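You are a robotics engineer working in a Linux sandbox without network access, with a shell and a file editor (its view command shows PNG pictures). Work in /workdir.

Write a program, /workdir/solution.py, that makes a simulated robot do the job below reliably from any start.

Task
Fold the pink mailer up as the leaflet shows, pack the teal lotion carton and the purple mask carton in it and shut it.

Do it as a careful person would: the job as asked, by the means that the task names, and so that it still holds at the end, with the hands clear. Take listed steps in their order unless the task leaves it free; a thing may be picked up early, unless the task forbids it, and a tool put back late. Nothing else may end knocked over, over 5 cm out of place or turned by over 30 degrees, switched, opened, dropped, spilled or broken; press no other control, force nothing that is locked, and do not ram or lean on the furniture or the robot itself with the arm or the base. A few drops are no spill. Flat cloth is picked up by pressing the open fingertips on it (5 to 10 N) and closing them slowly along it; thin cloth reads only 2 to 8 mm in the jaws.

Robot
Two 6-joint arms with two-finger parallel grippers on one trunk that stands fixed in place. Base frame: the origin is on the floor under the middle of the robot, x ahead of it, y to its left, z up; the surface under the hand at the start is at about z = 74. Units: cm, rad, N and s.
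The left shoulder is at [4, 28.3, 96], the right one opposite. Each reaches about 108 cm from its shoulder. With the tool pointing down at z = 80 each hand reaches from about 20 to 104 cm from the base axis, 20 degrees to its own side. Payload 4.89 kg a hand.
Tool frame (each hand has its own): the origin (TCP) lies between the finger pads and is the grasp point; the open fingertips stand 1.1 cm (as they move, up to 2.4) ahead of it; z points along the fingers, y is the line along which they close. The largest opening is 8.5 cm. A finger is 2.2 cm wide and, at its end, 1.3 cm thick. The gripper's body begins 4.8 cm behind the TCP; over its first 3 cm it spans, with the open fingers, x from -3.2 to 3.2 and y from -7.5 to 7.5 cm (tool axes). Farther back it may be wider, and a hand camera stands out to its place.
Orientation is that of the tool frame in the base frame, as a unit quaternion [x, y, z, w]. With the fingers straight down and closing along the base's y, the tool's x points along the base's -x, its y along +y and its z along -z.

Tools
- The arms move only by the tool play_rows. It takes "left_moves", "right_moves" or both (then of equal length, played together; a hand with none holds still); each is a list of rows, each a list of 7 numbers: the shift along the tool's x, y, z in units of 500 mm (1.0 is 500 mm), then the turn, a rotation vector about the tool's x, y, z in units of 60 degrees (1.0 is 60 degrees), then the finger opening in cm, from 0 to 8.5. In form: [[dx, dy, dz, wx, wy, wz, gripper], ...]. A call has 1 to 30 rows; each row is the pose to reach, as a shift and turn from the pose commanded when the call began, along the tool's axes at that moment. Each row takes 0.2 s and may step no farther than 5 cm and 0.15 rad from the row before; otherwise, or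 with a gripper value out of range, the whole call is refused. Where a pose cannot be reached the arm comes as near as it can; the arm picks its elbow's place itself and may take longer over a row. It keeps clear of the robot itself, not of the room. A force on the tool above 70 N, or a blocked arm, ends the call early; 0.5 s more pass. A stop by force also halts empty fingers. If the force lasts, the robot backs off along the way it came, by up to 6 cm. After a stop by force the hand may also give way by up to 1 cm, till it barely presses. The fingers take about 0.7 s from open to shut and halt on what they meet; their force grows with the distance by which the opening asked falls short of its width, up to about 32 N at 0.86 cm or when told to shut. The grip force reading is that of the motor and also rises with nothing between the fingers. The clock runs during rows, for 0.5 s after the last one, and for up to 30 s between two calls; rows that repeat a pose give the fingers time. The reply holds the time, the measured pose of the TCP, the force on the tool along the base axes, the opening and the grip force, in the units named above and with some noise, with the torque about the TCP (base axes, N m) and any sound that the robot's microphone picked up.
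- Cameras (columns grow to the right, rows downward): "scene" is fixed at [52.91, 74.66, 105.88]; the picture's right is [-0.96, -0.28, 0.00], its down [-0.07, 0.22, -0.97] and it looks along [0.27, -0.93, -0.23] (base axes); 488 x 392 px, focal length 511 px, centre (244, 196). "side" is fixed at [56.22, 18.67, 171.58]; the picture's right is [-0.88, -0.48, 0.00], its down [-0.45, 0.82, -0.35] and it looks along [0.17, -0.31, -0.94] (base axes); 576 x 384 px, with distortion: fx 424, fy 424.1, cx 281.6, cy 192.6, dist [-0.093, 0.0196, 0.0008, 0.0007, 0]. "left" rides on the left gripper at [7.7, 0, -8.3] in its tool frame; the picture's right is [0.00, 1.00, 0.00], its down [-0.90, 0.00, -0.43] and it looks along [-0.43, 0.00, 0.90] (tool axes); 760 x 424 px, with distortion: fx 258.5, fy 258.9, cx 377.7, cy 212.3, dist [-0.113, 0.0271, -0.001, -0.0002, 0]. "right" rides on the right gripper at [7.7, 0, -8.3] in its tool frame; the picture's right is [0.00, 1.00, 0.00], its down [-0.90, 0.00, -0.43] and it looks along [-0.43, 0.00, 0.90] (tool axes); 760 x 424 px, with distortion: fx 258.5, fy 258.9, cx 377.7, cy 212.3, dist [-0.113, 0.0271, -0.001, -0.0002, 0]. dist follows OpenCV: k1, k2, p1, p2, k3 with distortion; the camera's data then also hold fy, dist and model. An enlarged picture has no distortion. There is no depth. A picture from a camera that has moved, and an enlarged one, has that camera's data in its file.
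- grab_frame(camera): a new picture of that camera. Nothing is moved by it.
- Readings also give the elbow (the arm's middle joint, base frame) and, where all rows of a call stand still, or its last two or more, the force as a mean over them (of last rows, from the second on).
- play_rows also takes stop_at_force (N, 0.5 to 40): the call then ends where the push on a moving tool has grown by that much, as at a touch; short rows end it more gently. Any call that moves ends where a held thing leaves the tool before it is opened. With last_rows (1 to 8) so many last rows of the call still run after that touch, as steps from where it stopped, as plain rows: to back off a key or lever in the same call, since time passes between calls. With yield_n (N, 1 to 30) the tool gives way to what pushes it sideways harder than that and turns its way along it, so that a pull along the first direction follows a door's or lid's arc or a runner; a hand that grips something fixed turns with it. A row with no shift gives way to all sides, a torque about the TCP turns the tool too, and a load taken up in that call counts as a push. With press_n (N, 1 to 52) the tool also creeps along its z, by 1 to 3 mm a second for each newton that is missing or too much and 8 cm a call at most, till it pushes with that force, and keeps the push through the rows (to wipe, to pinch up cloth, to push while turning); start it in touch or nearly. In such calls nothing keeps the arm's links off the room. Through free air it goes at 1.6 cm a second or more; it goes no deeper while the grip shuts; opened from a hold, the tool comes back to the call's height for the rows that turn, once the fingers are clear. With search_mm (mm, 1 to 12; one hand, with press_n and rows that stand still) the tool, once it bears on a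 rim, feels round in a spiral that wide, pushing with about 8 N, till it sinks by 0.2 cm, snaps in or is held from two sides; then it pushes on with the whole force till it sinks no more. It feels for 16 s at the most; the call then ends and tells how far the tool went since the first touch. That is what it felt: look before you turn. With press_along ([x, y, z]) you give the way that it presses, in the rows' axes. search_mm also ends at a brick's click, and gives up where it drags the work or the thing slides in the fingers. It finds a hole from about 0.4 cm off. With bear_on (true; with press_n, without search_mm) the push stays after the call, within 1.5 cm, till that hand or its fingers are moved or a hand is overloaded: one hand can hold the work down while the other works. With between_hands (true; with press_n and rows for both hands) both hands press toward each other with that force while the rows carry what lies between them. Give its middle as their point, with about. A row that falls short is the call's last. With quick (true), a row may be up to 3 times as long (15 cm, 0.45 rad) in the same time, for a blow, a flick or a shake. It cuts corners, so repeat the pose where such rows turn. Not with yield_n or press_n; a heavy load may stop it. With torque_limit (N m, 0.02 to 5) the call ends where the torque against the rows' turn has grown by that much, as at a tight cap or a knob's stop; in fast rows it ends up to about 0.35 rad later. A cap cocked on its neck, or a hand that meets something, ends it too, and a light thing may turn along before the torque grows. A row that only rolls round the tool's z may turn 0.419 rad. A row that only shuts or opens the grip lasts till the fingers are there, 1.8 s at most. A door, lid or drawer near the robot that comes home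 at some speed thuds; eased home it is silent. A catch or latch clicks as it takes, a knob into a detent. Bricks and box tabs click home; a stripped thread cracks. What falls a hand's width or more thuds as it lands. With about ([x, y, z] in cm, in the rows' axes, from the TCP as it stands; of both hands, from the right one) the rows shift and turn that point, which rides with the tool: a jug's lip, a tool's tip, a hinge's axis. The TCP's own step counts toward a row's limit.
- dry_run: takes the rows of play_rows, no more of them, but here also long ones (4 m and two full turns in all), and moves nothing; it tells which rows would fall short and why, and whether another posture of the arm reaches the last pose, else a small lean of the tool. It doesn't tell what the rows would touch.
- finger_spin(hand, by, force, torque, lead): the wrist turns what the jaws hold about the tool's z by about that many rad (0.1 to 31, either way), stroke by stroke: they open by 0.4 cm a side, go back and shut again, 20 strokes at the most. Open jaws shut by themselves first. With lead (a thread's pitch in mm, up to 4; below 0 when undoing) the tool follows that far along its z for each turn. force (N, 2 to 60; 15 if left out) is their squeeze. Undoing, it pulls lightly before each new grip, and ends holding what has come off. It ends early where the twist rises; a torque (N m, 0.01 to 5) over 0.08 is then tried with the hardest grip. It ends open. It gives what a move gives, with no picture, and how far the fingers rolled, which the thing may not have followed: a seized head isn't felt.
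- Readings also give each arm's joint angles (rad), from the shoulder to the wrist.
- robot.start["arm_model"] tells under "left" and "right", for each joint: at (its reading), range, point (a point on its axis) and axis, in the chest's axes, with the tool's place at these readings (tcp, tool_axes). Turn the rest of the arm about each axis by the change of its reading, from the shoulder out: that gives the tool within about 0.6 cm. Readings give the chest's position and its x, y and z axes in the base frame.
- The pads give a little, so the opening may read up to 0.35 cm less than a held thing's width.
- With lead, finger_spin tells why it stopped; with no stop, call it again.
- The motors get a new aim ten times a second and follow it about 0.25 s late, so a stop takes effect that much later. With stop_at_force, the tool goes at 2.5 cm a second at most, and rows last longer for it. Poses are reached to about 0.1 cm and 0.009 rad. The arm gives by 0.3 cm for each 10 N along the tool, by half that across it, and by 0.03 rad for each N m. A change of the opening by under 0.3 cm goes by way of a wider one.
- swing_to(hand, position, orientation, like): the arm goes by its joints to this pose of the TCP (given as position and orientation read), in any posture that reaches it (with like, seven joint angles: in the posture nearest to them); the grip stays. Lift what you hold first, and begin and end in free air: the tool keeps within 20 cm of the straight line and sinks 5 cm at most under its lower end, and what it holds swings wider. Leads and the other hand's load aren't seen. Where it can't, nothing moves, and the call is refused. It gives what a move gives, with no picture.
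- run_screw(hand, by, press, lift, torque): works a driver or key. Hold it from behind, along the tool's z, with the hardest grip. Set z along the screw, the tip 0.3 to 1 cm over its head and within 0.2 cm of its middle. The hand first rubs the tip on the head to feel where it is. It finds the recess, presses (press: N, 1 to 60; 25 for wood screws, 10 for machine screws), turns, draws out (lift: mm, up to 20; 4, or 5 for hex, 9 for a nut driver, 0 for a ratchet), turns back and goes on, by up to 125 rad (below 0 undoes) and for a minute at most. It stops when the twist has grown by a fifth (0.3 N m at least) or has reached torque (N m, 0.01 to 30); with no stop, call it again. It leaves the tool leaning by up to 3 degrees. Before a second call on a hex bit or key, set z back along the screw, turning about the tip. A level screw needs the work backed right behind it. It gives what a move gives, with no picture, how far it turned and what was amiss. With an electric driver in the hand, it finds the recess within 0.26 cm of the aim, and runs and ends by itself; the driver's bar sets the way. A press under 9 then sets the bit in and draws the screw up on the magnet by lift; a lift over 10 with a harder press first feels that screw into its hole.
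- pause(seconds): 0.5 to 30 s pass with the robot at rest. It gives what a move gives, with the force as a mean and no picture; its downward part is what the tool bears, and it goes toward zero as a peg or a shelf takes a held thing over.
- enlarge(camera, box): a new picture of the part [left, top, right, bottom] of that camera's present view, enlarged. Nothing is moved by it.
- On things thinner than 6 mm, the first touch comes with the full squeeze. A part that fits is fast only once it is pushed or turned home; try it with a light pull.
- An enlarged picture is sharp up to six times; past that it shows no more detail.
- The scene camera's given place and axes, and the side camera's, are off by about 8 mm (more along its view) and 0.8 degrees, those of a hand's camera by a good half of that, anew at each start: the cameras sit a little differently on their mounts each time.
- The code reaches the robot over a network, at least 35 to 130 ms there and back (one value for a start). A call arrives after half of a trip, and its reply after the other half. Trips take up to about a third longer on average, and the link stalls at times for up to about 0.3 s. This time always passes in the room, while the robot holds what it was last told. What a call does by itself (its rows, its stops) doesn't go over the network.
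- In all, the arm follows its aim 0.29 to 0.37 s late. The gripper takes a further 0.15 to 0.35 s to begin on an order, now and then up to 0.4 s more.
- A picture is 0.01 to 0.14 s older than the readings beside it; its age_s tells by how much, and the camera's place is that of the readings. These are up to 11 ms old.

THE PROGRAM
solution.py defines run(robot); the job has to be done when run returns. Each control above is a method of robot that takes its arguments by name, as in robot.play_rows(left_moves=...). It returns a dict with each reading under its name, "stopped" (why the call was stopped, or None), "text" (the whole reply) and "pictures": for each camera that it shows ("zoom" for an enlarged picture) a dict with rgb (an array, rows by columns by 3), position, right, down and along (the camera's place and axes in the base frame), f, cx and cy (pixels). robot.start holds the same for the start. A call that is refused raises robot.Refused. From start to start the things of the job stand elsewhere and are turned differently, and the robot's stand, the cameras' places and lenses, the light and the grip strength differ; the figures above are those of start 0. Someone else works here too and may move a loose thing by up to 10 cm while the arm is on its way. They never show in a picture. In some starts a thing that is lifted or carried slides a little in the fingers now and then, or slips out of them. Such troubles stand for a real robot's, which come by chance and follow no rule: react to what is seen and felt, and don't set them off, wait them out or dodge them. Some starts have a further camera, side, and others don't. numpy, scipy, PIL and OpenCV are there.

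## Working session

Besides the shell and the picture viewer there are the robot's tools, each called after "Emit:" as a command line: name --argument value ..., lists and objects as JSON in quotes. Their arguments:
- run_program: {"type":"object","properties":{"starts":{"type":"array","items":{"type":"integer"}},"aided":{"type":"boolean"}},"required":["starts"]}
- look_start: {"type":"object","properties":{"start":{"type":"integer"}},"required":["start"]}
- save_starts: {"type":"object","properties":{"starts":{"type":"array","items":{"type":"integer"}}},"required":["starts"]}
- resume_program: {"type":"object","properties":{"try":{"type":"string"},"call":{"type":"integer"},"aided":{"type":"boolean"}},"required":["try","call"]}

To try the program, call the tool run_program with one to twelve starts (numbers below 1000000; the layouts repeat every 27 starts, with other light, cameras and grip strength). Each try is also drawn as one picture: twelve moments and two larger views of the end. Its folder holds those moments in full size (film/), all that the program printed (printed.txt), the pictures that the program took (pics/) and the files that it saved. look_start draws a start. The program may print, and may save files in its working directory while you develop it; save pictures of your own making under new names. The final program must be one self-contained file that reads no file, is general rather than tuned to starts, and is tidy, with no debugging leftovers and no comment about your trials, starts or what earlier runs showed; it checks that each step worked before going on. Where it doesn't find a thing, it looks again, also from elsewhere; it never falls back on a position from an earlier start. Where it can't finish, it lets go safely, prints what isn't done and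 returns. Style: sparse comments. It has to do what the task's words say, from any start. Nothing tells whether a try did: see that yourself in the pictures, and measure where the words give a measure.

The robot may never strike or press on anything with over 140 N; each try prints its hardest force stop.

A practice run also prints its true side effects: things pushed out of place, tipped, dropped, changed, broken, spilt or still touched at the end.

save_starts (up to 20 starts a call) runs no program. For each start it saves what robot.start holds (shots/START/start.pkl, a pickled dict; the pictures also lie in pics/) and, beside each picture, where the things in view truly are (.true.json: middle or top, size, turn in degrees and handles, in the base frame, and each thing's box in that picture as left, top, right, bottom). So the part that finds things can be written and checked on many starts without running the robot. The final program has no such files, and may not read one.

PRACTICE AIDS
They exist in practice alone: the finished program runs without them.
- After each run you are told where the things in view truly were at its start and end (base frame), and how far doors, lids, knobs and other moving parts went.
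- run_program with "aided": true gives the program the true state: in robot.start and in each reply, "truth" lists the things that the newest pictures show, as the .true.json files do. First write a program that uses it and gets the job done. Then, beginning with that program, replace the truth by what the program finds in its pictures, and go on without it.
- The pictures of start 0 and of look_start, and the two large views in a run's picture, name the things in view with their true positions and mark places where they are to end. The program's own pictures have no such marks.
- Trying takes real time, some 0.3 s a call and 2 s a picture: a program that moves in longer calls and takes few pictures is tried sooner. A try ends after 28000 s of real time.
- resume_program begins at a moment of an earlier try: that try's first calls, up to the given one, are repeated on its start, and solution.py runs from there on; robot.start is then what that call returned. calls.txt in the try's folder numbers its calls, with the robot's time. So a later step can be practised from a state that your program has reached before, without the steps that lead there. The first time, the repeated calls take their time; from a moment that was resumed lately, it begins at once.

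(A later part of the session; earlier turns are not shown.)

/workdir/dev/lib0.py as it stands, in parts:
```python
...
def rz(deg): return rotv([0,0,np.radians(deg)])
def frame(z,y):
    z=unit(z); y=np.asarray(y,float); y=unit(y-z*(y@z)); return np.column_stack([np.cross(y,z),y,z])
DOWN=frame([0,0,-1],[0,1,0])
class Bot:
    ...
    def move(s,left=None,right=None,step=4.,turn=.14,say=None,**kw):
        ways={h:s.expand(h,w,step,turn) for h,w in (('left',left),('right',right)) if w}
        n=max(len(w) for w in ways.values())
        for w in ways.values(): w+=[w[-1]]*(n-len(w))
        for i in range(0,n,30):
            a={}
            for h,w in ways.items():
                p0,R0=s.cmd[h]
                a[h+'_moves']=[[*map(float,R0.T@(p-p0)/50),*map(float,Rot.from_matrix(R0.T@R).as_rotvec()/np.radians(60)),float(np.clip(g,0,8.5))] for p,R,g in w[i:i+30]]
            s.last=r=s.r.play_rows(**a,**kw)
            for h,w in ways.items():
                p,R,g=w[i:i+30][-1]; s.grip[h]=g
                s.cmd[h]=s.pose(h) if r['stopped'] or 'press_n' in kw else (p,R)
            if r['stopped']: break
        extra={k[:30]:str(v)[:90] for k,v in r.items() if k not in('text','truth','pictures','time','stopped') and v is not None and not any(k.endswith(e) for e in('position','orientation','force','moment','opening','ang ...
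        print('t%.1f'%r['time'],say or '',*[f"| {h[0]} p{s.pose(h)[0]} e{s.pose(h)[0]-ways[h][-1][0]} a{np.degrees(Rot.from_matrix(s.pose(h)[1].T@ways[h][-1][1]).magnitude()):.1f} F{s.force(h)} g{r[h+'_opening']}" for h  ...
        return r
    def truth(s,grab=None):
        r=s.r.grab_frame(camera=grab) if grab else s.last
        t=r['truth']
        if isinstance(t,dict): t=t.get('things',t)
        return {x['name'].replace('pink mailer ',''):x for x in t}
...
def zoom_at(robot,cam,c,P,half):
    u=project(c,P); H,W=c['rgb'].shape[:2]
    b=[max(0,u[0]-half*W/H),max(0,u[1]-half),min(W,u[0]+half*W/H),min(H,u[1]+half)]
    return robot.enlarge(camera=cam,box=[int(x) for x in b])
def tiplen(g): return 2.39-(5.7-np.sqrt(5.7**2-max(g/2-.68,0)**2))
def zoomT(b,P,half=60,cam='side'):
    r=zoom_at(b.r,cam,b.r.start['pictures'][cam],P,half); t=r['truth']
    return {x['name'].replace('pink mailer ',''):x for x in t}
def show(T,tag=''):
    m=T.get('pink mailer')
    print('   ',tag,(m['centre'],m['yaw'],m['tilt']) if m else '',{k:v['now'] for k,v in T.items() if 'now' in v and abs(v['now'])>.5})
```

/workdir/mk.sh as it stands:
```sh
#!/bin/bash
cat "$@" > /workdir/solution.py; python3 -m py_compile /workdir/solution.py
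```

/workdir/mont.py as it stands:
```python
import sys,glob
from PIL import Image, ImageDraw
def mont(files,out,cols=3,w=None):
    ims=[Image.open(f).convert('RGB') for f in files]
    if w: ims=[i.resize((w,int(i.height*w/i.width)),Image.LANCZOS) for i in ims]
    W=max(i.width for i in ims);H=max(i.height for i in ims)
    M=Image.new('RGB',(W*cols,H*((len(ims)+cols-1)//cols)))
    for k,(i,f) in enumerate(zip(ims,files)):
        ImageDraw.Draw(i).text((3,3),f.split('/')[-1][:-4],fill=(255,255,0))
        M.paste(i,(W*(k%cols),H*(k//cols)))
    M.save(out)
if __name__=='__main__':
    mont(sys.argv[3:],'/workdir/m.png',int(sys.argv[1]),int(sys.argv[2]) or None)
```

```bash
cd /workdir; cat > dev/e3.py <<'E'
def run(robot):
    b=Bot(robot); T=b.truth(); m=T['pink mailer']
    c=np.array(m['centre']); M=rz(m['yaw'])
    def tip(P,R,g=0): return (P-R[:,2]*tiplen(g),R,g)
    R=rz(m['yaw']+90)@DOWN
    b.move(left=[(c+[0,0,8],R,8.5),(c+[0,0,2],R,8.5)],right=[([60,-25,95],DOWN,0)])
    b.move(left=[(c+[0,0,0],R,8.5)],stop_at_force=3,step=.3,say='touch')
    zoomT(b,c,80)
    for N,st,d in ((2,.3,[2,0,0]),(6,.1,[0,-2,0]),(15,.3,[2,0,0]),(15,1,[0,-3,0])):
        b.move(left=[b.cmd['left']]*3,press_n=N)
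        p=b.cmd['left'][0]; c0=np.array(b.truth()['pink mailer']['centre'])
        b.move(left=[(p+d,None)],step=st,press_n=N,say=f'drag{N}')
        print('  moved',np.array(b.truth()['pink mailer']['centre'])-c0)
    m=b.truth()['pink mailer']; c=np.array(m['centre']); M=rz(m['yaw']); c[2]=74
    W=lambda *v: c+M@np.array(v,float)
    b.move(left=[(b.cmd['left'][0]+[0,0,4],None,8.5)])
    RL=frame(M@[.5,0,-.866],M@[0,1,0]*-1)
    b.move(left=[tip(W(-5,1,4),RL),tip(W(-5,1,1.5),RL)])
    b.move(left=[tip(W(-5,1,0),RL)],stop_at_force=3,step=.3,say='touch')
    b.move(left=[b.cmd['left']]*4,press_n=12,bear_on=True,press_along=list(RL.T@[0,0,-1]),say='bear')
    RR=rz(m['yaw']+90)@DOWN
    b.move(right=[tip(W(5,-13,8),RR),tip(W(5,-13,1),RR)]+[(None,None)]*2)
    b.move(right=[tip(W(5,-13,-1),RR)],stop_at_force=2,step=.2,say='table')
    p=b.cmd['right'][0]
    b.move(right=[(p+[0,0,.05],RR)]*2)
    b.move(right=[(None,None)]*8,press_n=3,press_along=list(RR.T@M[:,1]),say='edge')
    show(zoomT(b,W(0,-6,0),50))
    for k in range(4):
        p=b.cmd['right'][0]
        b.move(right=[(p+[0,0,1],RR)],step=.15,press_n=3,press_along=list(RR.T@M[:,1]),say='lift'); show(b.truth())
    zoomT(b,W(0,-6,3),90,'scene')
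    q=b.cmd['right'][0]; q=M.T@(q-c)
    for y in (-9.5,-8.5,-7.3,-6.3,-5.3):
        b.move(right=[(W(5,y,q[2]),RR)],step=.5); b.move(right=[(None,None)]*6)
        show(b.truth(),'held')
        b.move(right=[(W(5,-12,q[2]-2.5),RR)],step=.7)
        show(b.truth(),'free')
        b.last=robot.pause(seconds=10)
        show(b.truth(),'10 s')
E
./mk.sh dev/lib0.py dev/e3.py; cat > last.sh <<'E'
#!/bin/bash
d=$(ls -dt /workdir/runs/* | head -1); echo $d; cat $d/printed.txt | sed "s/{'stopped in row[^}]*}/STOP/; s/{'left_still[^}]*}//; s/{'right_still[^}]*}//" | cut -c1-${1:-200}
E
chmod +x last.sh
```

```text
(no output)
```

Emit:
run_program --starts '[7]' --aided true

```text
start 7: the program ran to its end; ended at 137 s after 45 calls; force stops 0; side effects: care box is still touched; picture: runs/007_start7/film.png
truly, at the start (base frame, cm): pink mailer middle [69.0, 5.4, 74.1], turned -92.0 degrees; teal lotion carton middle [85.5, 27.0, 74.9], turned -47.0 degrees; pink mailer inside top [69.4, 5.4, 74.3], turned -92.0 degrees; purple mask carton middle [81.1, -21.5, 74.9], turned -8.0 degrees; pink mailer right inner wall middle [68.3, -13.2, 74.1], turned to -0.0 degrees (shut 90.0, open 0.0); pink mailer right wall top middle [68.4, -9.9, 74.1], turned to -0.0 degrees (shut 90.0, open 0.0); pink mailer right outer wall middle [68.5, -6.5, 74.1], turned to -0.0 degrees (shut 90.0, open 0.0); pink mailer right front ear middle [60.5, -5.0, 74.1], turned to -0.0 degrees (shut 90.0, open 0.0); pink mailer right back ear middle [76.6, -5.7, 74.1], turned to 0.0 degrees (shut 90.0, open 0.0); pink mailer left inner wall middle [69.7, 23.9, 74.1], turned to -0.0 degrees (shut 90.0, open 0.0); teal colour bowl middle [70.3, -43.0, 76.6], turned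 20.0 degrees; pink mailer left wall top middle [69.6, 20.6, 74.1], turned to -0.0 degrees (shut 90.0, open 0.0); pink mailer front wall middle [60.8, 5.7, 74.1], turned to 0.0 degrees (shut 90.0, open 0.0); pink mailer left outer wall middle [69.5, 17.3, 74.1], turned to -0.0 degrees (shut 90.0, open 0.0); pink mailer right lid wing middle [84.8, -5.2, 74.1], turned to 0.0 degrees (shut 90.0, open 0.0); pink mailer left front ear middle [61.4, 16.4, 74.1], turned to -0.0 degrees (shut 90.0, open 0.0)
truly, at the end (base frame, cm): pink mailer middle [71.9, 2.9, 74.1], turned -91.0 degrees; teal lotion carton middle [85.5, 27.0, 74.9], turned -47.0 degrees; pink mailer inside top [72.3, 2.9, 74.3], turned -91.0 degrees; purple mask carton middle [81.1, -21.5, 74.9], turned -8.0 degrees; pink mailer left outer wall middle [72.1, 14.8, 74.2], turned to 0.2 degrees (shut 90.0, open 0.0); pink mailer front wall middle [63.8, 3.1, 74.2], turned to 1.0 degrees (shut 90.0, open 0.0); pink mailer right front ear middle [63.7, -7.7, 74.2], turned to 0.1 degrees (shut 90.0, open 0.0); pink mailer left back ear middle [80.2, 13.5, 74.2], turned to 0.1 degrees (shut 90.0, open 0.0); pink mailer left wall top middle [72.2, 18.2, 74.2], turned to -0.1 degrees (shut 90.0, open 0.0); pink mailer back wall middle [80.1, 2.8, 74.1], turned to 0.0 degrees (shut 90.0, open 0.0); pink mailer left front ear middle [64.1, 13.8, 74.2], turned to 0.0 degrees (shut 90.0, open 0.0); pink mailer left inner wall middle [72.3, 21.5, 74.2], turned to -0.1 degrees (shut 90.0, open 0.0); pink mailer right outer wall middle [71.7, -9.0, 74.2], turned to 0.0 degrees (shut 90.0, open 0.0); pink mailer left lid wing middle [88.3, 12.5, 74.2], turned to 0.0 degrees (shut 90.0, open 0.0); pink mailer right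 wall top middle [71.7, -12.4, 74.2], turned to -0.0 degrees (shut 90.0, open 0.0); pink mailer lid middle [88.2, 2.6, 74.2], turned to -0.0 degrees (shut 90.0, open 0.0)
truly, parts that move: pink mailer right inner wall turns from 90 (shut) to 0 (open) degrees: -0 at the start, -0 to -0 on the way, -0 at the end; pink mailer right wall top turns from 90 (shut) to 0 (open) degrees: -0 at the start, -0 to -0 on the way, -0 at the end; pink mailer right outer wall turns from 90 (shut) to 0 (open) degrees: -0 at the start, -0 to 0.2 on the way, 0 at the end; pink mailer right front ear turns from 90 (shut) to 0 (open) degrees: -0 at the start, -0 to 0.2 on the way, 0.1 at the end; pink mailer right back ear turns from 90 (shut) to 0 (open) degrees: 0 at the start, 0 to 0.4 on the way, 0.4 at the end; pink mailer left inner wall turns from 90 (shut) to 0 (open) degrees: -0 at the start, -0.1 to -0 on the way, -0.1 at the end; pink mailer left wall top turns from 90 (shut) to 0 (open) degrees: -0 at the start, -0.1 to -0 on the way, -0.1 at the end; pink mailer front wall turns from 90 (shut) to 0 (open) degrees: 0 at the start, 0 to 1.1 on the way, 1 at the end
 80.39] e[-0.05  0.08  0.  ] a0.4 F[ 0.04  0.13 -0.01] g0.0 {'left_still pressing with': '12'}
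    held ([71.9, 2.9, 74.1], -91.0, 0) {'front wall': 1.1}
t52.3  | r p[59.87 -1.81 77.88] e[ 0.06  0.08 -0.01] a0.3 F[ 1.4 -0.2  0.1] g0.0 {'left_still pressing with': '12'}
    free ([71.9, 2.9, 74.1], -91.0, 0) {'front wall': 1.1}
    10 s ([71.9, 2.9, 74.1], -91.0, 0) {'front wall': 1.1}
t65.5  | r p[63.22 -1.98 80.3 ] e[-0.09 -0.03 -0.09] a0.4 F[-0.2  0.8  0.5] g0.0 {'left_still pressing with': '12'}
t67.5  | r p[63.24 -1.93 80.35] e[-0.07  0.02 -0.04] a0.4 F[-0.05  0.07  0.19] g0.0 {'left_still pressing with': '12'}
    held ([71.9, 2.9, 74.1], -91.0, 0) {'front wall': 1.1}
t69.9  | r p[59.73 -1.82 77.89] e[-0.08  0.07  0.  ] a0.3 F[-0.4 -0.2  0.8] g0.0 {'left_still pressing with': '12'}
    free ([71.9, 2.9, 74.1], -91.0, 0) {'front wall': 1.1}
    10 s ([71.9, 2.9, 74.1], -91.0, 0) {'front wall': 1.1}
t83.5  | r p[64.56 -2.   80.39] e[ 0.05 -0.03  0.  ] a0.3 F[-0.7 -0.5  0.1] g0.0 {'left_still pressing with': '12'}
t85.5  | r p[64.55 -1.99 80.39] e[ 0.04 -0.02  0.  ] a0.4 F[ 0.    0.12 -0.06] g0.0 {'left_still pressing with': '12'}
    held ([71.9, 2.9, 74.1], -91.0, 0) {'front wall': 1.0}
t87.9  | r p[59.76 -1.92 77.94] e[-0.05 -0.03  0.05] a0.3 F[-0.2 -0.9  0.4] g0.0 {'left_still pressing with': '12'}
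    free ([71.9, 2.9, 74.1], -91.0, 0) {'front wall': 1.0}
    10 s ([71.9, 2.9, 74.1], -91.0, 0) {'front wall': 1.0}
t102.0  | r p[65.48 -2.04 80.39] e[-0.03 -0.05  0.  ] a0.4 F[-0.7 -0.5 -0.4] g0.0 {'left_still pressing with': '12'}
t104.0  | r p[65.46 -2.03 80.38] e[-0.05 -0.04 -0.01] a0.4 F[0.14 0.11 0.27] g0.0 {'left_still pressing with': '12'}
    held ([71.9, 2.9, 74.1], -91.0, 0) {'front wall': 1.0}
t106.6  | r p[59.76 -1.98 77.93] e[-0.05 -0.09  0.04] a0.4 F[0.3 0.  0. ] g0.0 {'left_still pressing with': '12'}
    free ([71.9, 2.9, 74.1], -91.0, 0) {'front wall': 1.0}
    10 s ([71.9, 2.9, 74.1], -91.0, 0) {'front wall': 1.0}
t121.1  | r p[66.51 -1.94 80.35] e[-0.    0.07 -0.04] a0.4 F[ 0.5 -0.6 -0.2] g0.0 {'left_still pressing with': '12'}
t123.1  | r p[66.55 -1.85 80.35] e[ 0.04  0.16 -0.04] a0.4 F[-0.02  0.2   0.12] g0.0 {'left_still pressing with': '12'}
    held ([71.9, 2.9, 74.1], -91.0, 0) {'front wall': 1.0}
t126.1  | r p[59.88 -1.89 77.91] e[ 0.07 -0.    0.02] a0.3 F[-1.1  1.   0.5] g0.0 {'left_still pressing with': '12'}
    free ([71.9, 2.9, 74.1], -91.0, 0) {'front wall': 1.0}
    10 s ([71.9, 2.9, 74.1], -91.0, 0) {'front wall': 1.0}
```

```bash
cd /workdir; ./last.sh | head -34
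```

```text
/workdir/runs/007_start7
t3.2  | l p[68.69  5.62 76.01] e[-0.31  0.22 -0.09] a0.2 F[ 0.2  1.4 -0.8] g8.51 | r p[ 60.17 -24.76  95.2 ] e[0.17 0.24 0.2 ] a0.1 F[-0.3 -0.1 -0.7] g0.0 
t4.8 touch | l p[68.91  5.44 75.37] e[-0.09  0.04  1.27] a0.2 F[-0.4 -0.4  0. ] g8.51 STOP
t6.4  | l p[68.98  5.37 75.36] e[ 0.07 -0.07 -0.01] a0.1 F[0.13 1.09 2.77] g8.51 
t8.7 drag2 | l p[70.9   5.37 75.37] e[-0.08  0.    0.01] a0.1 F[-1.4  0.9  2.6] g8.51 
  moved [0.8 0.  0. ]
t10.1  | l p[70.9   5.37 75.36] e[ 0.    0.   -0.01] a0.1 F[-1.69  0.34  5.28] g8.59 
t14.9 drag6 | l p[70.92  3.39 75.35] e[ 0.02  0.02 -0.01] a0.2 F[-0.3  2.9  6.3] g8.59 
  moved [ 0.1 -1.1  0. ]
t16.3  | l p[70.92  3.38 75.32] e[ 0.   -0.01 -0.03] a0.1 F[-2.65  2.65 12.38] g8.59 
t18.5 drag15 | l p[72.82  3.19 75.13] e[-0.1  -0.19 -0.19] a0.3 F[-5.7  1.  12.8] g8.8 
  moved [ 1.8 -0.2  0. ]
t19.9  | l p[72.83  3.2  75.12] e[ 0.01  0.01 -0.01] a0.1 F[-5.86 -0.54 14.02] g8.8 
t21.3 drag15 | l p[72.95  0.52 75.28] e[0.12 0.32 0.16] a0.9 F[-0.8  6.6 15.2] g8.65 
  moved [ 0.2 -1.1  0. ]
t22.4  | l p[72.88  0.42 76.9 ] e[-0.07 -0.1  -2.38] a0.6 F[-0.2  0.5 -0.7] g8.51 STOP
t25.8  | l p[73.09  8.99 77.68] e[ 0.08 -0.09  0.11] a0.2 F[ 0.1  0.4 -0.5] g0.0 
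t27.3 touch | l p[73.03  9.07 76.92] e[ 0.02 -0.01  0.85] a0.3 F[-0.5 -0.6  0.9] g0.0 STOP
t28.9 bear | l p[73.03  9.07 76.88] e[ 0.    0.   -0.04] a0.2 F[-3.08  0.4  11.14] g0.0 
t32.0  | r p[58.91 -1.45 77.76] e[0.1  0.42 0.37] a0.2 F[ 0.29  0.29 -0.46] g0.0 
t34.4 table | r p[58.9  -1.68 76.39] e[0.09 0.19 1.  ] a0.2 F[ 0.4 -0.8 -0.7] g0.0 
t35.6  | r p[58.91 -1.67 76.41] e[ 0.01  0.01 -0.03] a0.2 F[0.2 0.  0. ] g0.0 
t38.0 edge | r p[59.44 -1.72 76.43] e[ 0.54 -0.04 -0.01] a0.1 F[-1.06 -0.31  0.08] g0.0 
     ([71.9, 2.9, 74.1], -91.0, 0) {}
t40.3 lift | r p[59.66 -1.68 77.37] e[ 0.22  0.04 -0.06] a0.2 F[ 0.2  0.1 -0.6] g0.0 
     ([71.9, 2.9, 74.1], -91.0, 0) {'front wall': 1.1}
t42.5 lift | r p[60.27 -1.7  78.4 ] e[ 0.61 -0.02  0.03] a0.4 F[ 0.2  0.  -1.7] g0.0 
     ([71.9, 2.9, 74.1], -91.0, 0) {'front wall': 1.1}
t44.7 lift | r p[60.9  -1.68 79.46] e[0.63 0.02 0.06] a0.3 F[-0.2  0.9  0.3] g0.0 
     ([71.9, 2.9, 74.1], -91.0, 0) {'front wall': 1.1}
t46.9 lift | r p[61.45 -1.7  80.39] e[ 0.55 -0.02 -0.07] a0.3 F[0.  0.1 0.6] g0.0 
     ([71.9, 2.9, 74.1], -91.0, 0) {'front wall': 1.1}
t48.3  | r p[62.26 -1.85 80.38] e[-0.05  0.08 -0.01] a0.3 F[ 0.  -0.4  0.1] g0.0 
t50.3  | r p[62.26 -1.85 80.39] e[-0.05  0.08  0.  ] a0.4 F[ 0.04  0.13 -0.01] g0.0 
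```

```bash
cd /workdir; sed -n 14,24p runs/007_start7/calls.txt; python3 - <<'E'
import re
s=open('dev/lib0.py').read()
s=s.replace("""    r=zoom_at(b.r,cam,b.r.start['pictures'][cam],P,half); t=r['truth']""","""    if cam not in CAMS: CAMS[cam]=b.r.start['pictures'].get(cam) or b.r.grab_frame(camera=cam)['pictures'][cam]
    r=zoom_at(b.r,cam,CAMS[cam],P,half); t=r['truth']""")
s=s.replace("HANDS=","CAMS={}\nHANDS=")
s=s.replace("""        print('t%.1f'%r['time'],say or '',""","""        extra={k:v for k,v in extra.items() if 'still' not in k and 'stopped in' not in k}
        if say or extra: print('t%.1f'%r['time'],say or '','STOP' if r['stopped'] else '',""")
s+="def tip(P,R,g=0): return (P-R[:,2]*tiplen(g),R,g)\n"
open('dev/lib0.py','w').write(s)
E
cat > dev/e4.py <<'E'
def run(robot):
    b=Bot(robot); m=b.truth()['pink mailer']; c=np.array(m['centre']); M=rz(m['yaw']); c[2]=74
    W=lambda *v: c+M@np.array(v,float)
    RR=b.cmd['right'][1]
    b.move(right=[(None,None)]*15,press_n=5,press_along=list(RR.T@M[:,1]),say='edge')
    show(zoomT(b,W(0,-6,0),50))
    for k in range(4):
        p=b.cmd['right'][0]
        b.move(right=[(p+[0,0,1],RR)],step=.1,press_n=4 if k<2 else 2,press_along=list(RR.T@M[:,1]),say='lift'); show(b.truth())
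    q=b.cmd['right'][0]; q=M.T@(q-c)
    for y in (-9.5,-8.5,-7.3,-6.3,-5.3):
        b.move(right=[(W(5,y,q[2]),RR)],step=.3); b.move(right=[(None,None)]*8,say='h')
        show(b.truth(),'held')
        b.move(right=[(W(5,-12,q[2]-2.5),RR)],step=.7)
        show(b.truth(),'free')
        b.last=robot.pause(seconds=5)
        show(b.truth(),'5 s')
E
./mk.sh dev/lib0.py dev/e4.py
```

```text
14 27.3 s play_rows
15 28.9 s play_rows
16 32.0 s play_rows
17 34.4 s play_rows
18 35.6 s play_rows
19 38.0 s play_rows
20 38.1 s enlarge
21 40.3 s play_rows
22 42.5 s play_rows
23 44.7 s play_rows
24 46.9 s play_rows
```

Emit:
resume_program --try "runs/007_start7" --call 20 --aided true

```text
start 7: the program ran to its end; ended at 126 s after 27 calls; force stops 1, the hardest at 70 N; side effects: care box is still touched; picture: runs/008_start7/film.png
truly, at the start (base frame, cm): pink mailer middle [69.0, 5.4, 74.1], turned -92.0 degrees; teal lotion carton middle [85.5, 27.0, 74.9], turned -47.0 degrees; pink mailer inside top [69.4, 5.4, 74.3], turned -92.0 degrees; purple mask carton middle [81.1, -21.5, 74.9], turned -8.0 degrees; pink mailer right inner wall middle [68.3, -13.2, 74.1], turned to -0.0 degrees (shut 90.0, open 0.0); pink mailer right wall top middle [68.4, -9.9, 74.1], turned to -0.0 degrees (shut 90.0, open 0.0); pink mailer right outer wall middle [68.5, -6.5, 74.1], turned to -0.0 degrees (shut 90.0, open 0.0); pink mailer right front ear middle [60.5, -5.0, 74.1], turned to -0.0 degrees (shut 90.0, open 0.0); pink mailer right back ear middle [76.6, -5.7, 74.1], turned to 0.0 degrees (shut 90.0, open 0.0); pink mailer left inner wall middle [69.7, 23.9, 74.1], turned to -0.0 degrees (shut 90.0, open 0.0); teal colour bowl middle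 [70.3, -43.0, 76.6], turned 20.0 degrees; pink mailer left wall top middle [69.6, 20.6, 74.1], turned to -0.0 degrees (shut 90.0, open 0.0); pink mailer front wall middle [60.8, 5.7, 74.1], turned to 0.0 degrees (shut 90.0, open 0.0); pink mailer left outer wall middle [69.5, 17.3, 74.1], turned to -0.0 degrees (shut 90.0, open 0.0); pink mailer right lid wing middle [84.8, -5.2, 74.1], turned to 0.0 degrees (shut 90.0, open 0.0); pink mailer left front ear middle [61.4, 16.4, 74.1], turned to -0.0 degrees (shut 90.0, open 0.0)
truly, at the end (base frame, cm): pink mailer middle [72.2, 3.7, 74.1], turned -89.0 degrees; teal lotion carton middle [85.5, 27.0, 74.9], turned -47.0 degrees; pink mailer inside top [72.6, 3.7, 74.3], turned -89.0 degrees; purple mask carton middle [81.1, -21.5, 74.9], turned -8.0 degrees; pink mailer left outer wall middle [72.1, 15.6, 74.2], turned to 0.3 degrees (shut 90.0, open 0.0); pink mailer front wall middle [64.0, 3.6, 74.2], turned to 0.8 degrees (shut 90.0, open 0.0); pink mailer left back ear middle [80.1, 14.5, 74.2], turned to 0.1 degrees (shut 90.0, open 0.0); pink mailer left wall top middle [72.0, 19.0, 74.2], turned to -0.1 degrees (shut 90.0, open 0.0); pink mailer right front ear middle [64.2, -7.2, 74.2], turned to 0.1 degrees (shut 90.0, open 0.0); pink mailer left front ear middle [64.0, 14.3, 74.2], turned to 0.3 degrees (shut 90.0, open 0.0); pink mailer back wall middle [80.4, 3.8, 74.1], turned to 0.0 degrees (shut 90.0, open 0.0); pink mailer left inner wall middle [72.0, 22.3, 74.2], turned to -0.0 degrees (shut 90.0, open 0.0); pink mailer right outer wall middle [72.3, -8.2, 74.2], turned to 0.0 degrees (shut 90.0, open 0.0); pink mailer left lid wing middle [88.3, 13.8, 74.1], turned to 0.0 degrees (shut 90.0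, open 0.0); pink mailer right wall top middle [72.3, -11.6, 74.2], turned to -0.0 degrees (shut 90.0, open 0.0); pink mailer lid middle [88.4, 3.8, 74.2], turned to -0.0 degrees (shut 90.0, open 0.0)
truly, parts that move: pink mailer right inner wall turns from 90 (shut) to 0 (open) degrees: -0 at the start, -0 to -0 on the way, -0 at the end; pink mailer right wall top turns from 90 (shut) to 0 (open) degrees: -0 at the start, -0 to -0 on the way, -0 at the end; pink mailer right outer wall turns from 90 (shut) to 0 (open) degrees: -0 at the start, -0 to 0.1 on the way, 0 at the end; pink mailer right front ear turns from 90 (shut) to 0 (open) degrees: -0 at the start, -0 to 0.1 on the way, 0.1 at the end; pink mailer right back ear turns from 90 (shut) to 0 (open) degrees: 0 at the start, 0 to 0.3 on the way, 0.3 at the end; pink mailer left inner wall turns from 90 (shut) to 0 (open) degrees: -0 at the start, -0 to -0 on the way, -0 at the end; pink mailer left wall top turns from 90 (shut) to 0 (open) degrees: -0 at the start, -0.1 to -0 on the way, -0.1 at the end; pink mailer front wall turns from 90 (shut) to 0 (open) degrees: 0 at the start, 0 to 0.9 on the way, 0.8 at the end
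2, 3.7, 74.1], -89.0, 0) {'front wall': 0.9}
t58.9   | r p[59.78 -0.95 77.87] e[-0.03  0.14 -0.02] a0.2 F[0.7 0.3 1.1] g0.0 {'stops so far': '1, the hardest at 70 N'}
    free ([72.2, 3.7, 74.1], -89.0, 0) {'front wall': 0.9}
    5 s ([72.2, 3.7, 74.1], -89.0, 0) {'front wall': 0.8}
t68.3   | r p[63.23 -1.16 80.39] e[-0.08 -0.01  0.  ] a0.2 F[-0.1 -0.2  0.2] g0.0 {'stops so far': '1, the hardest at 70 N'}
t70.9 h  | r p[63.23 -1.16 80.39] e[-0.08 -0.01  0.  ] a0.2 F[ 0.11 -0.04 -0.06] g0.0 {'stops so far': '1, the hardest at 70 N'}
    held ([72.2, 3.7, 74.1], -89.0, 0) {'front wall': 0.8}
t73.1   | r p[59.77 -0.97 77.86] e[-0.04  0.12 -0.03] a0.3 F[-0.2  0.3  0.7] g0.0 {'stops so far': '1, the hardest at 70 N'}
    free ([72.2, 3.7, 74.1], -89.0, 0) {'front wall': 0.8}
    5 s ([72.2, 3.7, 74.1], -89.0, 0) {'front wall': 0.8}
t83.1   | r p[64.49 -1.11 80.38] e[-0.02  0.06 -0.01] a0.2 F[-0.2  1.1 -0.1] g0.0 {'stops so far': '1, the hardest at 70 N'}
t85.5 h  | r p[64.5  -1.11 80.38] e[-0.01  0.06 -0.01] a0.2 F[-0.02  0.03 -0.14] g0.0 {'stops so far': '1, the hardest at 70 N'}
    held ([72.2, 3.7, 74.1], -89.0, 0) {'front wall': 0.8}
t87.9   | r p[59.75 -1.03 77.87] e[-0.06  0.06 -0.02] a0.3 F[-0.9  0.4 -0.1] g0.0 {'stops so far': '1, the hardest at 70 N'}
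    free ([72.2, 3.7, 74.1], -89.0, 0) {'front wall': 0.8}
    5 s ([72.2, 3.7, 74.1], -89.0, 0) {'front wall': 0.8}
t98.5   | r p[65.49 -1.18 80.4 ] e[-0.02  0.01  0.01] a0.2 F[-0.4  0.3 -0.4] g0.0 {'stops so far': '1, the hardest at 70 N'}
t101.0 h  | r p[65.5  -1.18 80.42] e[-0.01  0.01  0.03] a0.2 F[ 0.06  0.16 -0.01] g0.0 {'stops so far': '1, the hardest at 70 N'}
    held ([72.2, 3.7, 74.1], -89.0, 0) {'front wall': 0.8}
t103.6   | r p[59.8  -1.07 77.87] e[-0.01  0.02 -0.02] a0.3 F[-0.3  0.   0.2] g0.0 {'stops so far': '1, the hardest at 70 N'}
    free ([72.2, 3.7, 74.1], -89.0, 0) {'front wall': 0.8}
    5 s ([72.2, 3.7, 74.1], -89.0, 0) {'front wall': 0.8}
t114.8   | r p[66.53 -1.19 80.54] e[0.02 0.02 0.15] a0.2 F[-0.2  0.8  0. ] g0.0 {'stops so far': '1, the hardest at 70 N'}
t117.2 h  | r p[66.54 -1.18 80.54] e[0.03 0.03 0.15] a0.2 F[ 0.11 -0.17  0.02] g0.0 {'stops so far': '1, the hardest at 70 N'}
    held ([72.2, 3.7, 74.1], -89.0, 0) {'front wall': 0.8}
t120.2   | r p[59.85 -1.01 77.92] e[0.04 0.08 0.03] a0.3 F[-0.3  0.1  0. ] g0.0 {'stops so far': '1, the hardest at 70 N'}
    free ([72.2, 3.7, 74.1], -89.0, 0) {'front wall': 0.8}
    5 s ([72.2, 3.7, 74.1], -89.0, 0) {'front wall': 0.8}
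```

```bash
cd /workdir; ./last.sh 300| head -14; ls runs/008_start7/pics; d=runs/008_start7/film;  python3 mont.py 3 0 $d/0[0-5]*
```

```text
/workdir/runs/008_start7
t41.5 edge  | r p[59.78 -1.72 76.39] e[ 0.3  -0.01 -0.01] a0.1 F[-3.32 -1.08  0.51] g0.0 {'stops so far': '1, the hardest at 70 N'}
     ([72.1, 3.7, 74.1], -90.0, 0) {}
t44.6 lift  | r p[60.16 -1.69 77.4 ] e[0.38 0.03 0.01] a0.2 F[-0.4  0.8  0.2] g0.0 {'stops so far': '1, the hardest at 70 N'}
     ([72.2, 3.7, 74.1], -89.0, 0) {'front wall': 0.9}
t47.4 lift  | r p[61.27 -1.75 78.43] e[ 1.11 -0.06  0.03] a0.2 F[-0.4 -0.1  0.2] g0.0 {'stops so far': '1, the hardest at 70 N'}
     ([72.2, 3.7, 74.1], -89.0, 0) {'front wall': 0.9}
t50.3 lift  | r p[61.87 -1.73 79.37] e[ 0.6   0.02 -0.06] a0.2 F[-0.2  0.5  0.2] g0.0 {'stops so far': '1, the hardest at 70 N'}
     ([72.2, 3.7, 74.1], -89.0, 0) {'front wall': 0.9}
t53.0 lift  | r p[62.46 -1.78 80.39] e[ 0.59 -0.05  0.02] a0.3 F[ 0.1 -0.5  0.2] g0.0 {'stops so far': '1, the hardest at 70 N'}
     ([72.2, 3.7, 74.1], -89.0, 0) {'front wall': 0.9}
t54.4   | r p[62.24 -1.   80.47] e[-0.07  0.13  0.08] a0.2 F[-0.2  0.1 -0.4] g0.0 {'stops so far': '1, the hardest at 70 N'}
t56.8 h  | r p[62.21 -1.   80.48] e[-0.1   0.13  0.09] a0.2 F[0.01 0.19 0.18] g0.0 {'stops so far': '1, the hardest at 70 N'}
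    held ([72.2, 3.7, 74.1], -89.0, 0) {'front wall': 0.9}
026_zoom.json
026_zoom.png
029_side.json
029_side.png
030_zoom.json
030_zoom.png
```

View /workdir/m.png

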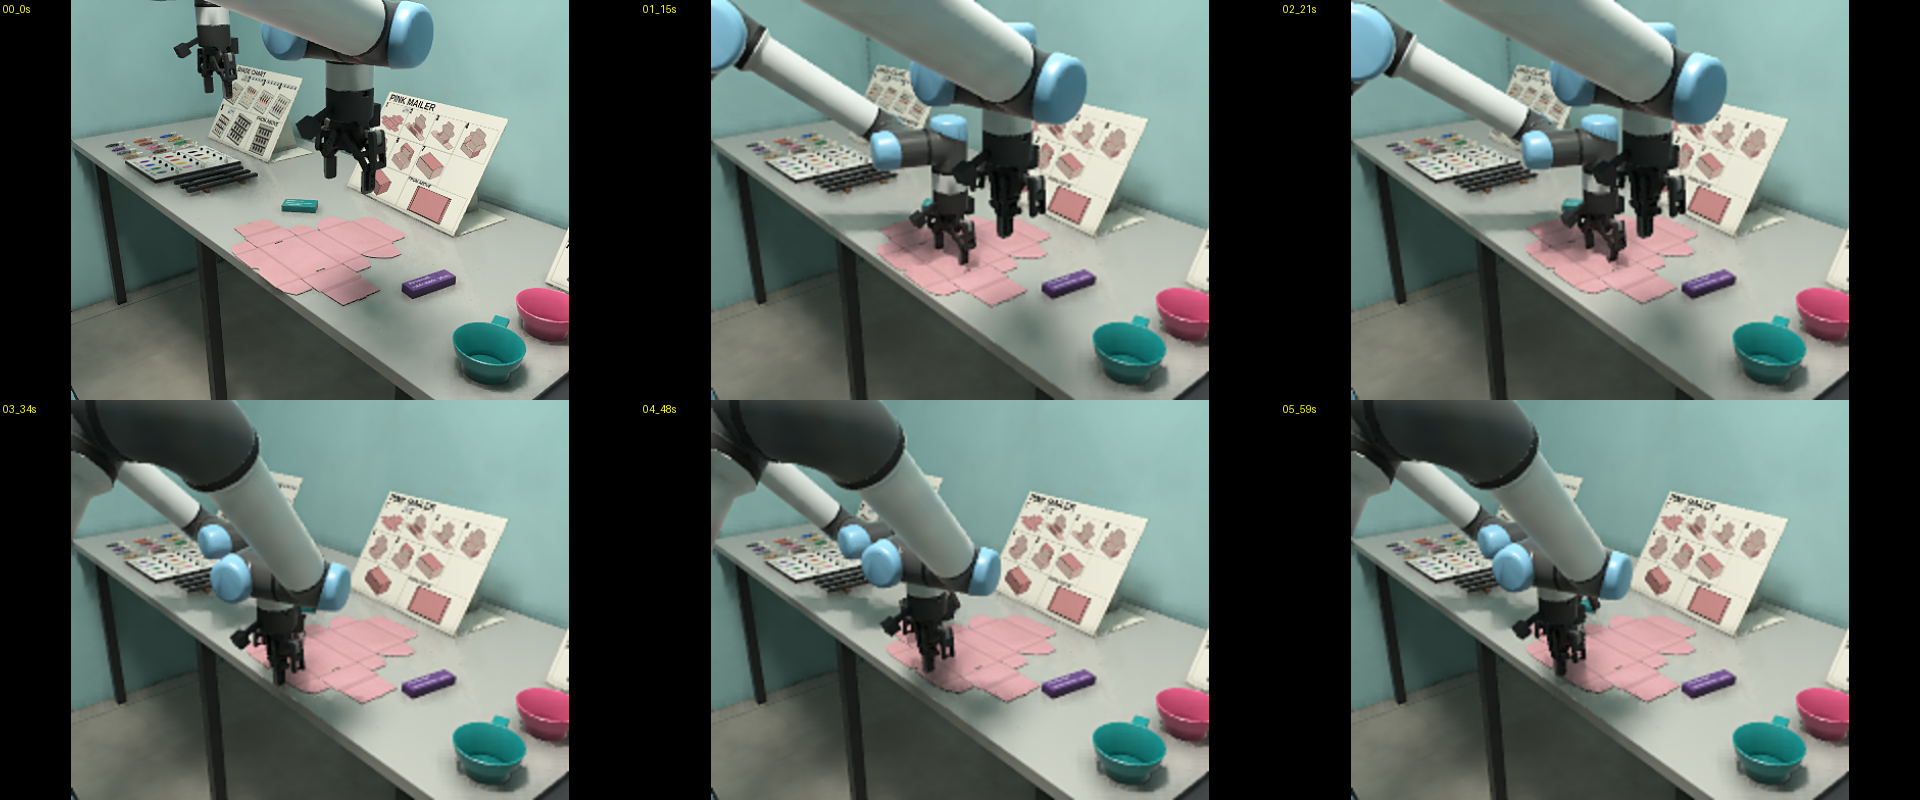

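```bash
cd /workdir; sed -i "s/and 'stopped in' not in k}/and 'stopped in' not in k and 'stops so' not in k}\n        if r['stopped'] and 'as much as was asked' not in r['stopped']: print('!!',r['stopped'])/" dev/lib0.py
cat > dev/e5.py <<'E'
def run(robot):
    b=Bot(robot); T=b.truth(); m=T['pink mailer']
    c=np.array(m['centre']); M=rz(m['yaw'])
    R=rz(m['yaw']+90)@DOWN
    q=c+[3,0,0]
    b.move(left=[(q+[0,0,8],R,8.5),(q+[0,0,2],R,8.5)],right=[([45,-25,95],DOWN,0)])
    b.move(left=[(q+[0,0,0],R,8.5)],stop_at_force=3,step=.3,say='touch')
    zoomT(b,c+[-6,0,0],50)
    b.move(left=[b.cmd['left']]*3,press_n=8)
    for k in range(4):
        c=np.array(b.truth()['pink mailer']['centre'])
        if c[0]<66.2: break
        b.move(left=[(b.cmd['left'][0]+[(66-c[0])*1.5,0,0],None)],step=.4,press_n=8,say='drag'); show(b.truth())
    m=b.truth()['pink mailer']; c=np.array(m['centre']); M=rz(m['yaw']); c[2]=74
    W=lambda *v: c+M@np.array(v,float)
    b.move(left=[(b.cmd['left'][0]+[0,0,4],None,8.5)],step=1,say='up')
    RL=frame(M@[.6,0,-.8],M@[0,-1,0])
    b.move(left=[tip(W(-4,0,4),RL,6),tip(W(-4,0,1.5),RL,6)])
    b.move(left=[tip(W(-4,0,0),RL,6)],stop_at_force=3,step=.3,say='touch')
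    b.move(left=[b.cmd['left']]*4,press_n=15,bear_on=True,press_along=list(RL.T@[0,0,-1]),say='bear')
    RR=frame(M@[0,.8,-.6],M@[-1,0,0])
    b.move(right=[tip(W(4,-17,8),RR),tip(W(4,-15,-1.5),RR),tip(W(4,-9.5,-1.5),RR)],step=2,say='under')
    H=np.array([4,-5.15,.24])
    def at(a,r=4.5):
        a=np.radians(a); d=np.array([0,-np.cos(a),np.sin(a)]); n=np.array([0,np.sin(a),np.cos(a)])
        return tip(W(*(H+r*d-.24*n-1.1*np.array([0,.6,.8]))),RR)
    prev=-10
    for a in (0,20,45,70,90,120,150):
        b.move(right=[at(x) for x in np.linspace(prev,a,6)],step=.5); b.move(right=[(None,None)]*12,say=f'h{a}')
        show(b.truth(),'held')
        prev=max(-10,a-70)
        b.move(right=[at(x) for x in np.linspace(a,prev,6)],step=1)
        show(b.truth(),'free')
        b.last=robot.pause(seconds=5)
        show(b.truth(),'5 s')
    b.last=robot.pause(seconds=30)
    show(b.truth(),'35 s')
E
./mk.sh dev/lib0.py dev/e5.py
```

```text
(no output)
```

Emit:
run_program --starts '[7]' --aided true

```text
start 7: the program ran to its end; ended at 160 s after 39 calls; force stops 0; side effects: care box is still touched; care box front is still touched; picture: runs/009_start7/film.png
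truly, at the start (base frame, cm): pink mailer middle [69.0, 5.4, 74.1], turned -92.0 degrees; teal lotion carton middle [85.5, 27.0, 74.9], turned -47.0 degrees; pink mailer inside top [69.4, 5.4, 74.3], turned -92.0 degrees; purple mask carton middle [81.1, -21.5, 74.9], turned -8.0 degrees; pink mailer right inner wall middle [68.3, -13.2, 74.1], turned to -0.0 degrees (shut 90.0, open 0.0); pink mailer right wall top middle [68.4, -9.9, 74.1], turned to -0.0 degrees (shut 90.0, open 0.0); pink mailer right outer wall middle [68.5, -6.5, 74.1], turned to -0.0 degrees (shut 90.0, open 0.0); pink mailer right front ear middle [60.5, -5.0, 74.1], turned to -0.0 degrees (shut 90.0, open 0.0); pink mailer right back ear middle [76.6, -5.7, 74.1], turned to 0.0 degrees (shut 90.0, open 0.0); pink mailer left inner wall middle [69.7, 23.9, 74.1], turned to -0.0 degrees (shut 90.0, open 0.0); teal colour bowl middle [70.3, -43.0, 76.6], turned 20.0 degrees; pink mailer left wall top middle [69.6, 20.6, 74.1], turned to -0.0 degrees (shut 90.0, open 0.0); pink mailer front wall middle [60.8, 5.7, 74.1], turned to 0.0 degrees (shut 90.0, open 0.0); pink mailer left outer wall middle [69.5, 17.3, 74.1], turned to -0.0 degrees (shut 90.0, open 0.0); pink mailer right lid wing middle [84.8, -5.2, 74.1], turned to 0.0 degrees (shut 90.0, open 0.0); pink mailer left front ear middle [61.4, 16.4, 74.1], turned to -0.0 degrees (shut 90.0, open 0.0)
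truly, at the end (base frame, cm): pink mailer middle [70.6, 7.8, 74.1], turned -55.0 degrees; teal lotion carton middle [84.1, 31.6, 74.9], turned -54.0 degrees; pink mailer inside top [70.9, 8.0, 74.3], turned -55.0 degrees; purple mask carton middle [81.1, -21.5, 74.9], turned -8.0 degrees; pink mailer left outer wall middle [63.8, 17.5, 74.2], turned to 0.0 degrees (shut 90.0, open 0.0); pink mailer left front ear middle [57.9, 12.1, 75.1], turned to 0.1 degrees (shut 90.0, open 0.0); pink mailer front wall middle [64.0, 3.2, 75.2], turned to 19.6 degrees (shut 90.0, open 0.0); pink mailer left wall top middle [61.8, 20.3, 74.2], turned to -0.0 degrees (shut 90.0, open 0.0); pink mailer left back ear middle [71.0, 21.2, 74.2], turned to 1.1 degrees (shut 90.0, open 0.0); pink mailer back wall middle [77.3, 12.5, 74.2], turned to 0.0 degrees (shut 90.0, open 0.0); pink mailer left inner wall middle [59.9, 23.0, 74.2], turned to -0.0 degrees (shut 90.0, open 0.0); pink mailer right front ear middle [70.2, -5.5, 75.1], turned to 0.0 degrees (shut 90.0, open 0.0); pink mailer right outer wall middle [77.4, -2.0, 74.2], turned to 0.5 degrees (shut 90.0, open 0.0); pink mailer right back ear middle [83.3, 3.6, 74.2], turned to 0.4 degrees (shut 90.0, open 0.0); pink mailer left lid wing middle [78.2, 25.2, 74.2], turned to 0.9 degrees (shut 90.0, open 0.0); pink mailer lid middle [83.9, 17.1, 74.2], turned to -0.0 degrees (shut 90.0, open 0.0)
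truly, parts that move: pink mailer right inner wall turns from 90 (shut) to 0 (open) degrees: -0 at the start, -0 to -0 on the way, -0 at the end; pink mailer right wall top turns from 90 (shut) to 0 (open) degrees: -0 at the start, -0.1 to -0 on the way, -0.1 at the end; pink mailer right outer wall turns from 90 (shut) to 0 (open) degrees: -0 at the start, -0 to 0.7 on the way, 0.5 at the end; pink mailer right front ear turns from 90 (shut) to 0 (open) degrees: -0 at the start, -0 to -0 on the way, 0 at the end; pink mailer right back ear turns from 90 (shut) to 0 (open) degrees: 0 at the start, 0 to 0.4 on the way, 0.4 at the end; pink mailer left inner wall turns from 90 (shut) to 0 (open) degrees: -0 at the start, -0 to -0 on the way, -0 at the end; pink mailer left wall top turns from 90 (shut) to 0 (open) degrees: -0 at the start, -0 to -0 on the way, -0 at the end; pink mailer front wall turns from 90 (shut) to 0 (open) degrees: 0 at the start, 0 to 68.5 on the way, 19.6 at the end
.2}
    free ([65.1, 5.3, 74.1], -91.0, 0) {'front wall': 4.4}
    5 s ([65.1, 5.3, 74.1], -91.0, 0) {'front wall': 4.3}
t42.0 h20  | r p[53.    1.81 75.91] e[-0.04  0.09 -0.2 ] a0.3 F[-2.1  -1.45 -3.25] g0.03 
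    held ([65.0, 5.3, 74.1], -92.0, 0) {'front wall': 23.1}
    free ([65.0, 5.3, 74.1], -92.0, 0) {'front wall': 9.7}
    5 s ([65.0, 5.3, 74.1], -92.0, 0) {'front wall': 9.7}
t55.9 h45  | r p[54.05  1.69 77.72] e[ 0.06  0.   -0.09] a0.5 F[-1.44  0.19 -4.78] g0.03 
    held ([65.1, 5.3, 74.2], -91.0, 0) {'front wall': 44.0}
    free ([65.1, 5.3, 74.1], -91.0, 0) {'front wall': 22.0}
    5 s ([65.1, 5.3, 74.1], -91.0, 0) {'front wall': 22.0}
t70.7 h70  | r p[55.55  1.68 78.88] e[-0.03  0.05 -0.06] a0.6 F[-3.99 -0.12 -4.47] g0.03 
    held ([65.2, 5.3, 74.2], -91.0, 1) {'front wall': 66.0, 'left outer wall': 0.6, 'left back ear': 0.6}
    free ([65.2, 5.3, 74.1], -91.0, 0) {'front wall': 35.1, 'left back ear': 0.6}
    5 s ([65.2, 5.3, 74.1], -91.0, 0) {'front wall': 35.1, 'left back ear': 0.6}
t87.3 h90  | r p[57.02  1.51 79.1 ] e[-0.08 -0.07 -0.19] a0.6 F[-8.16 -4.98 -2.2 ] g0.03 
    held ([66.1, 5.7, 74.3], -85.0, 1) {'front wall': 68.3, 'left outer wall': 1.2, 'left back ear': 1.1, 'left lid wing': 1.0}
    free ([66.1, 5.7, 74.1], -85.0, 0) {'front wall': 37.9, 'left outer wall': 0.9, 'left back ear': 1.1, 'left lid wing': 1.0}
    5 s ([66.1, 5.7, 74.1], -85.0, 0) {'front wall': 37.9, 'left outer wall': 0.9, 'left back ear': 1.1, 'left lid wing': 1.0}
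t104.1 h120  | r p[59.24  1.39 78.71] e[-0.14 -0.11 -0.1 ] a0.5 F[-8.04 -3.96 -1.05] g0.03 
    held ([67.5, 6.5, 74.1], -73.0, 0) {'front wall': 68.2, 'left outer wall': 0.6, 'left back ear': 1.1}
    free ([67.5, 6.5, 74.1], -73.0, 0) {'front wall': 38.2, 'left outer wall': 0.6, 'left back ear': 1.1, 'left lid wing': 1.0}
    5 s ([67.5, 6.5, 74.1], -73.0, 0) {'front wall': 38.2, 'left back ear': 1.1, 'left lid wing': 1.0}
t121.0 h150  | r p[60.84  1.46 77.37] e[-0.28  0.02  0.12] a0.4 F[-7.48 -2.91  3.22] g0.03 
    held ([70.6, 7.9, 74.1], -55.0, 0) {'front wall': 10.8, 'left back ear': 1.1, 'right outer wall': 0.7, 'left lid wing': 1.0}
    free ([70.6, 7.8, 74.1], -55.0, 0) {'front wall': 19.6, 'left back ear': 1.1, 'right outer wall': 0.6, 'left lid wing': 1.0}
    5 s ([70.6, 7.8, 74.1], -55.0, 0) {'front wall': 19.6, 'left back ear': 1.1, 'right outer wall': 0.6, 'left lid wing': 0.9}
    35 s ([70.6, 7.8, 74.1], -55.0, 0) {'front wall': 19.6, 'left back ear': 1.1, 'left lid wing': 0.9}
```

```bash
cd /workdir; ./last.sh | head -22
```

```text
/workdir/runs/009_start7
t4.8 touch STOP | l p[71.98  5.48 75.36] e[-0.02  0.08  1.26] a0.1 F[ 0.8  0.2 -0.3] g8.51 
t9.5 drag  | l p[67.68  5.4  75.36] e[ 0.23 -0.04  0.02] a0.2 F[3.6 1.8 8.7] g8.6 
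     ([65.2, 5.3, 74.1], -92.0, 0) {}
t11.1 up  | l p[67.39  5.43 78.88] e[-0.29  0.03 -0.48] a0.3 F[-1.2 -0.7  0.1] g8.53 
t16.6 touch STOP | l p[65.11 10.47 76.42] e[-0.27  0.04  0.9 ] a0.2 F[-0.3 -0.5  0.6] g6.06 
t18.2 bear  | l p[65.1  10.48 76.38] e[-0.01  0.01 -0.04] a0.4 F[-0.4  -2.09 11.86] g6.08 
t23.7 under  | r p[53.66  1.8  73.81] e[ 0.    0.1  -0.12] a0.3 F[-3.7 -0.5 -0.6] g0.03 
t29.1 h0  | r p[52.91  1.83 74.38] e[ 0.06  0.1  -0.17] a0.3 F[-0.84  0.23 -2.62] g0.03 
    held ([65.1, 5.3, 74.1], -91.0, 0) {'front wall': 10.2}
    free ([65.1, 5.3, 74.1], -91.0, 0) {'front wall': 4.4}
    5 s ([65.1, 5.3, 74.1], -91.0, 0) {'front wall': 4.3}
t42.0 h20  | r p[53.    1.81 75.91] e[-0.04  0.09 -0.2 ] a0.3 F[-2.1  -1.45 -3.25] g0.03 
    held ([65.0, 5.3, 74.1], -92.0, 0) {'front wall': 23.1}
    free ([65.0, 5.3, 74.1], -92.0, 0) {'front wall': 9.7}
    5 s ([65.0, 5.3, 74.1], -92.0, 0) {'front wall': 9.7}
t55.9 h45  | r p[54.05  1.69 77.72] e[ 0.06  0.   -0.09] a0.5 F[-1.44  0.19 -4.78] g0.03 
    held ([65.1, 5.3, 74.2], -91.0, 0) {'front wall': 44.0}
    free ([65.1, 5.3, 74.1], -91.0, 0) {'front wall': 22.0}
    5 s ([65.1, 5.3, 74.1], -91.0, 0) {'front wall': 22.0}
t70.7 h70  | r p[55.55  1.68 78.88] e[-0.03  0.05 -0.06] a0.6 F[-3.99 -0.12 -4.47] g0.03 
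    held ([65.2, 5.3, 74.2], -91.0, 1) {'front wall': 66.0, 'left outer wall': 0.6, 'left back ear': 0.6}
```

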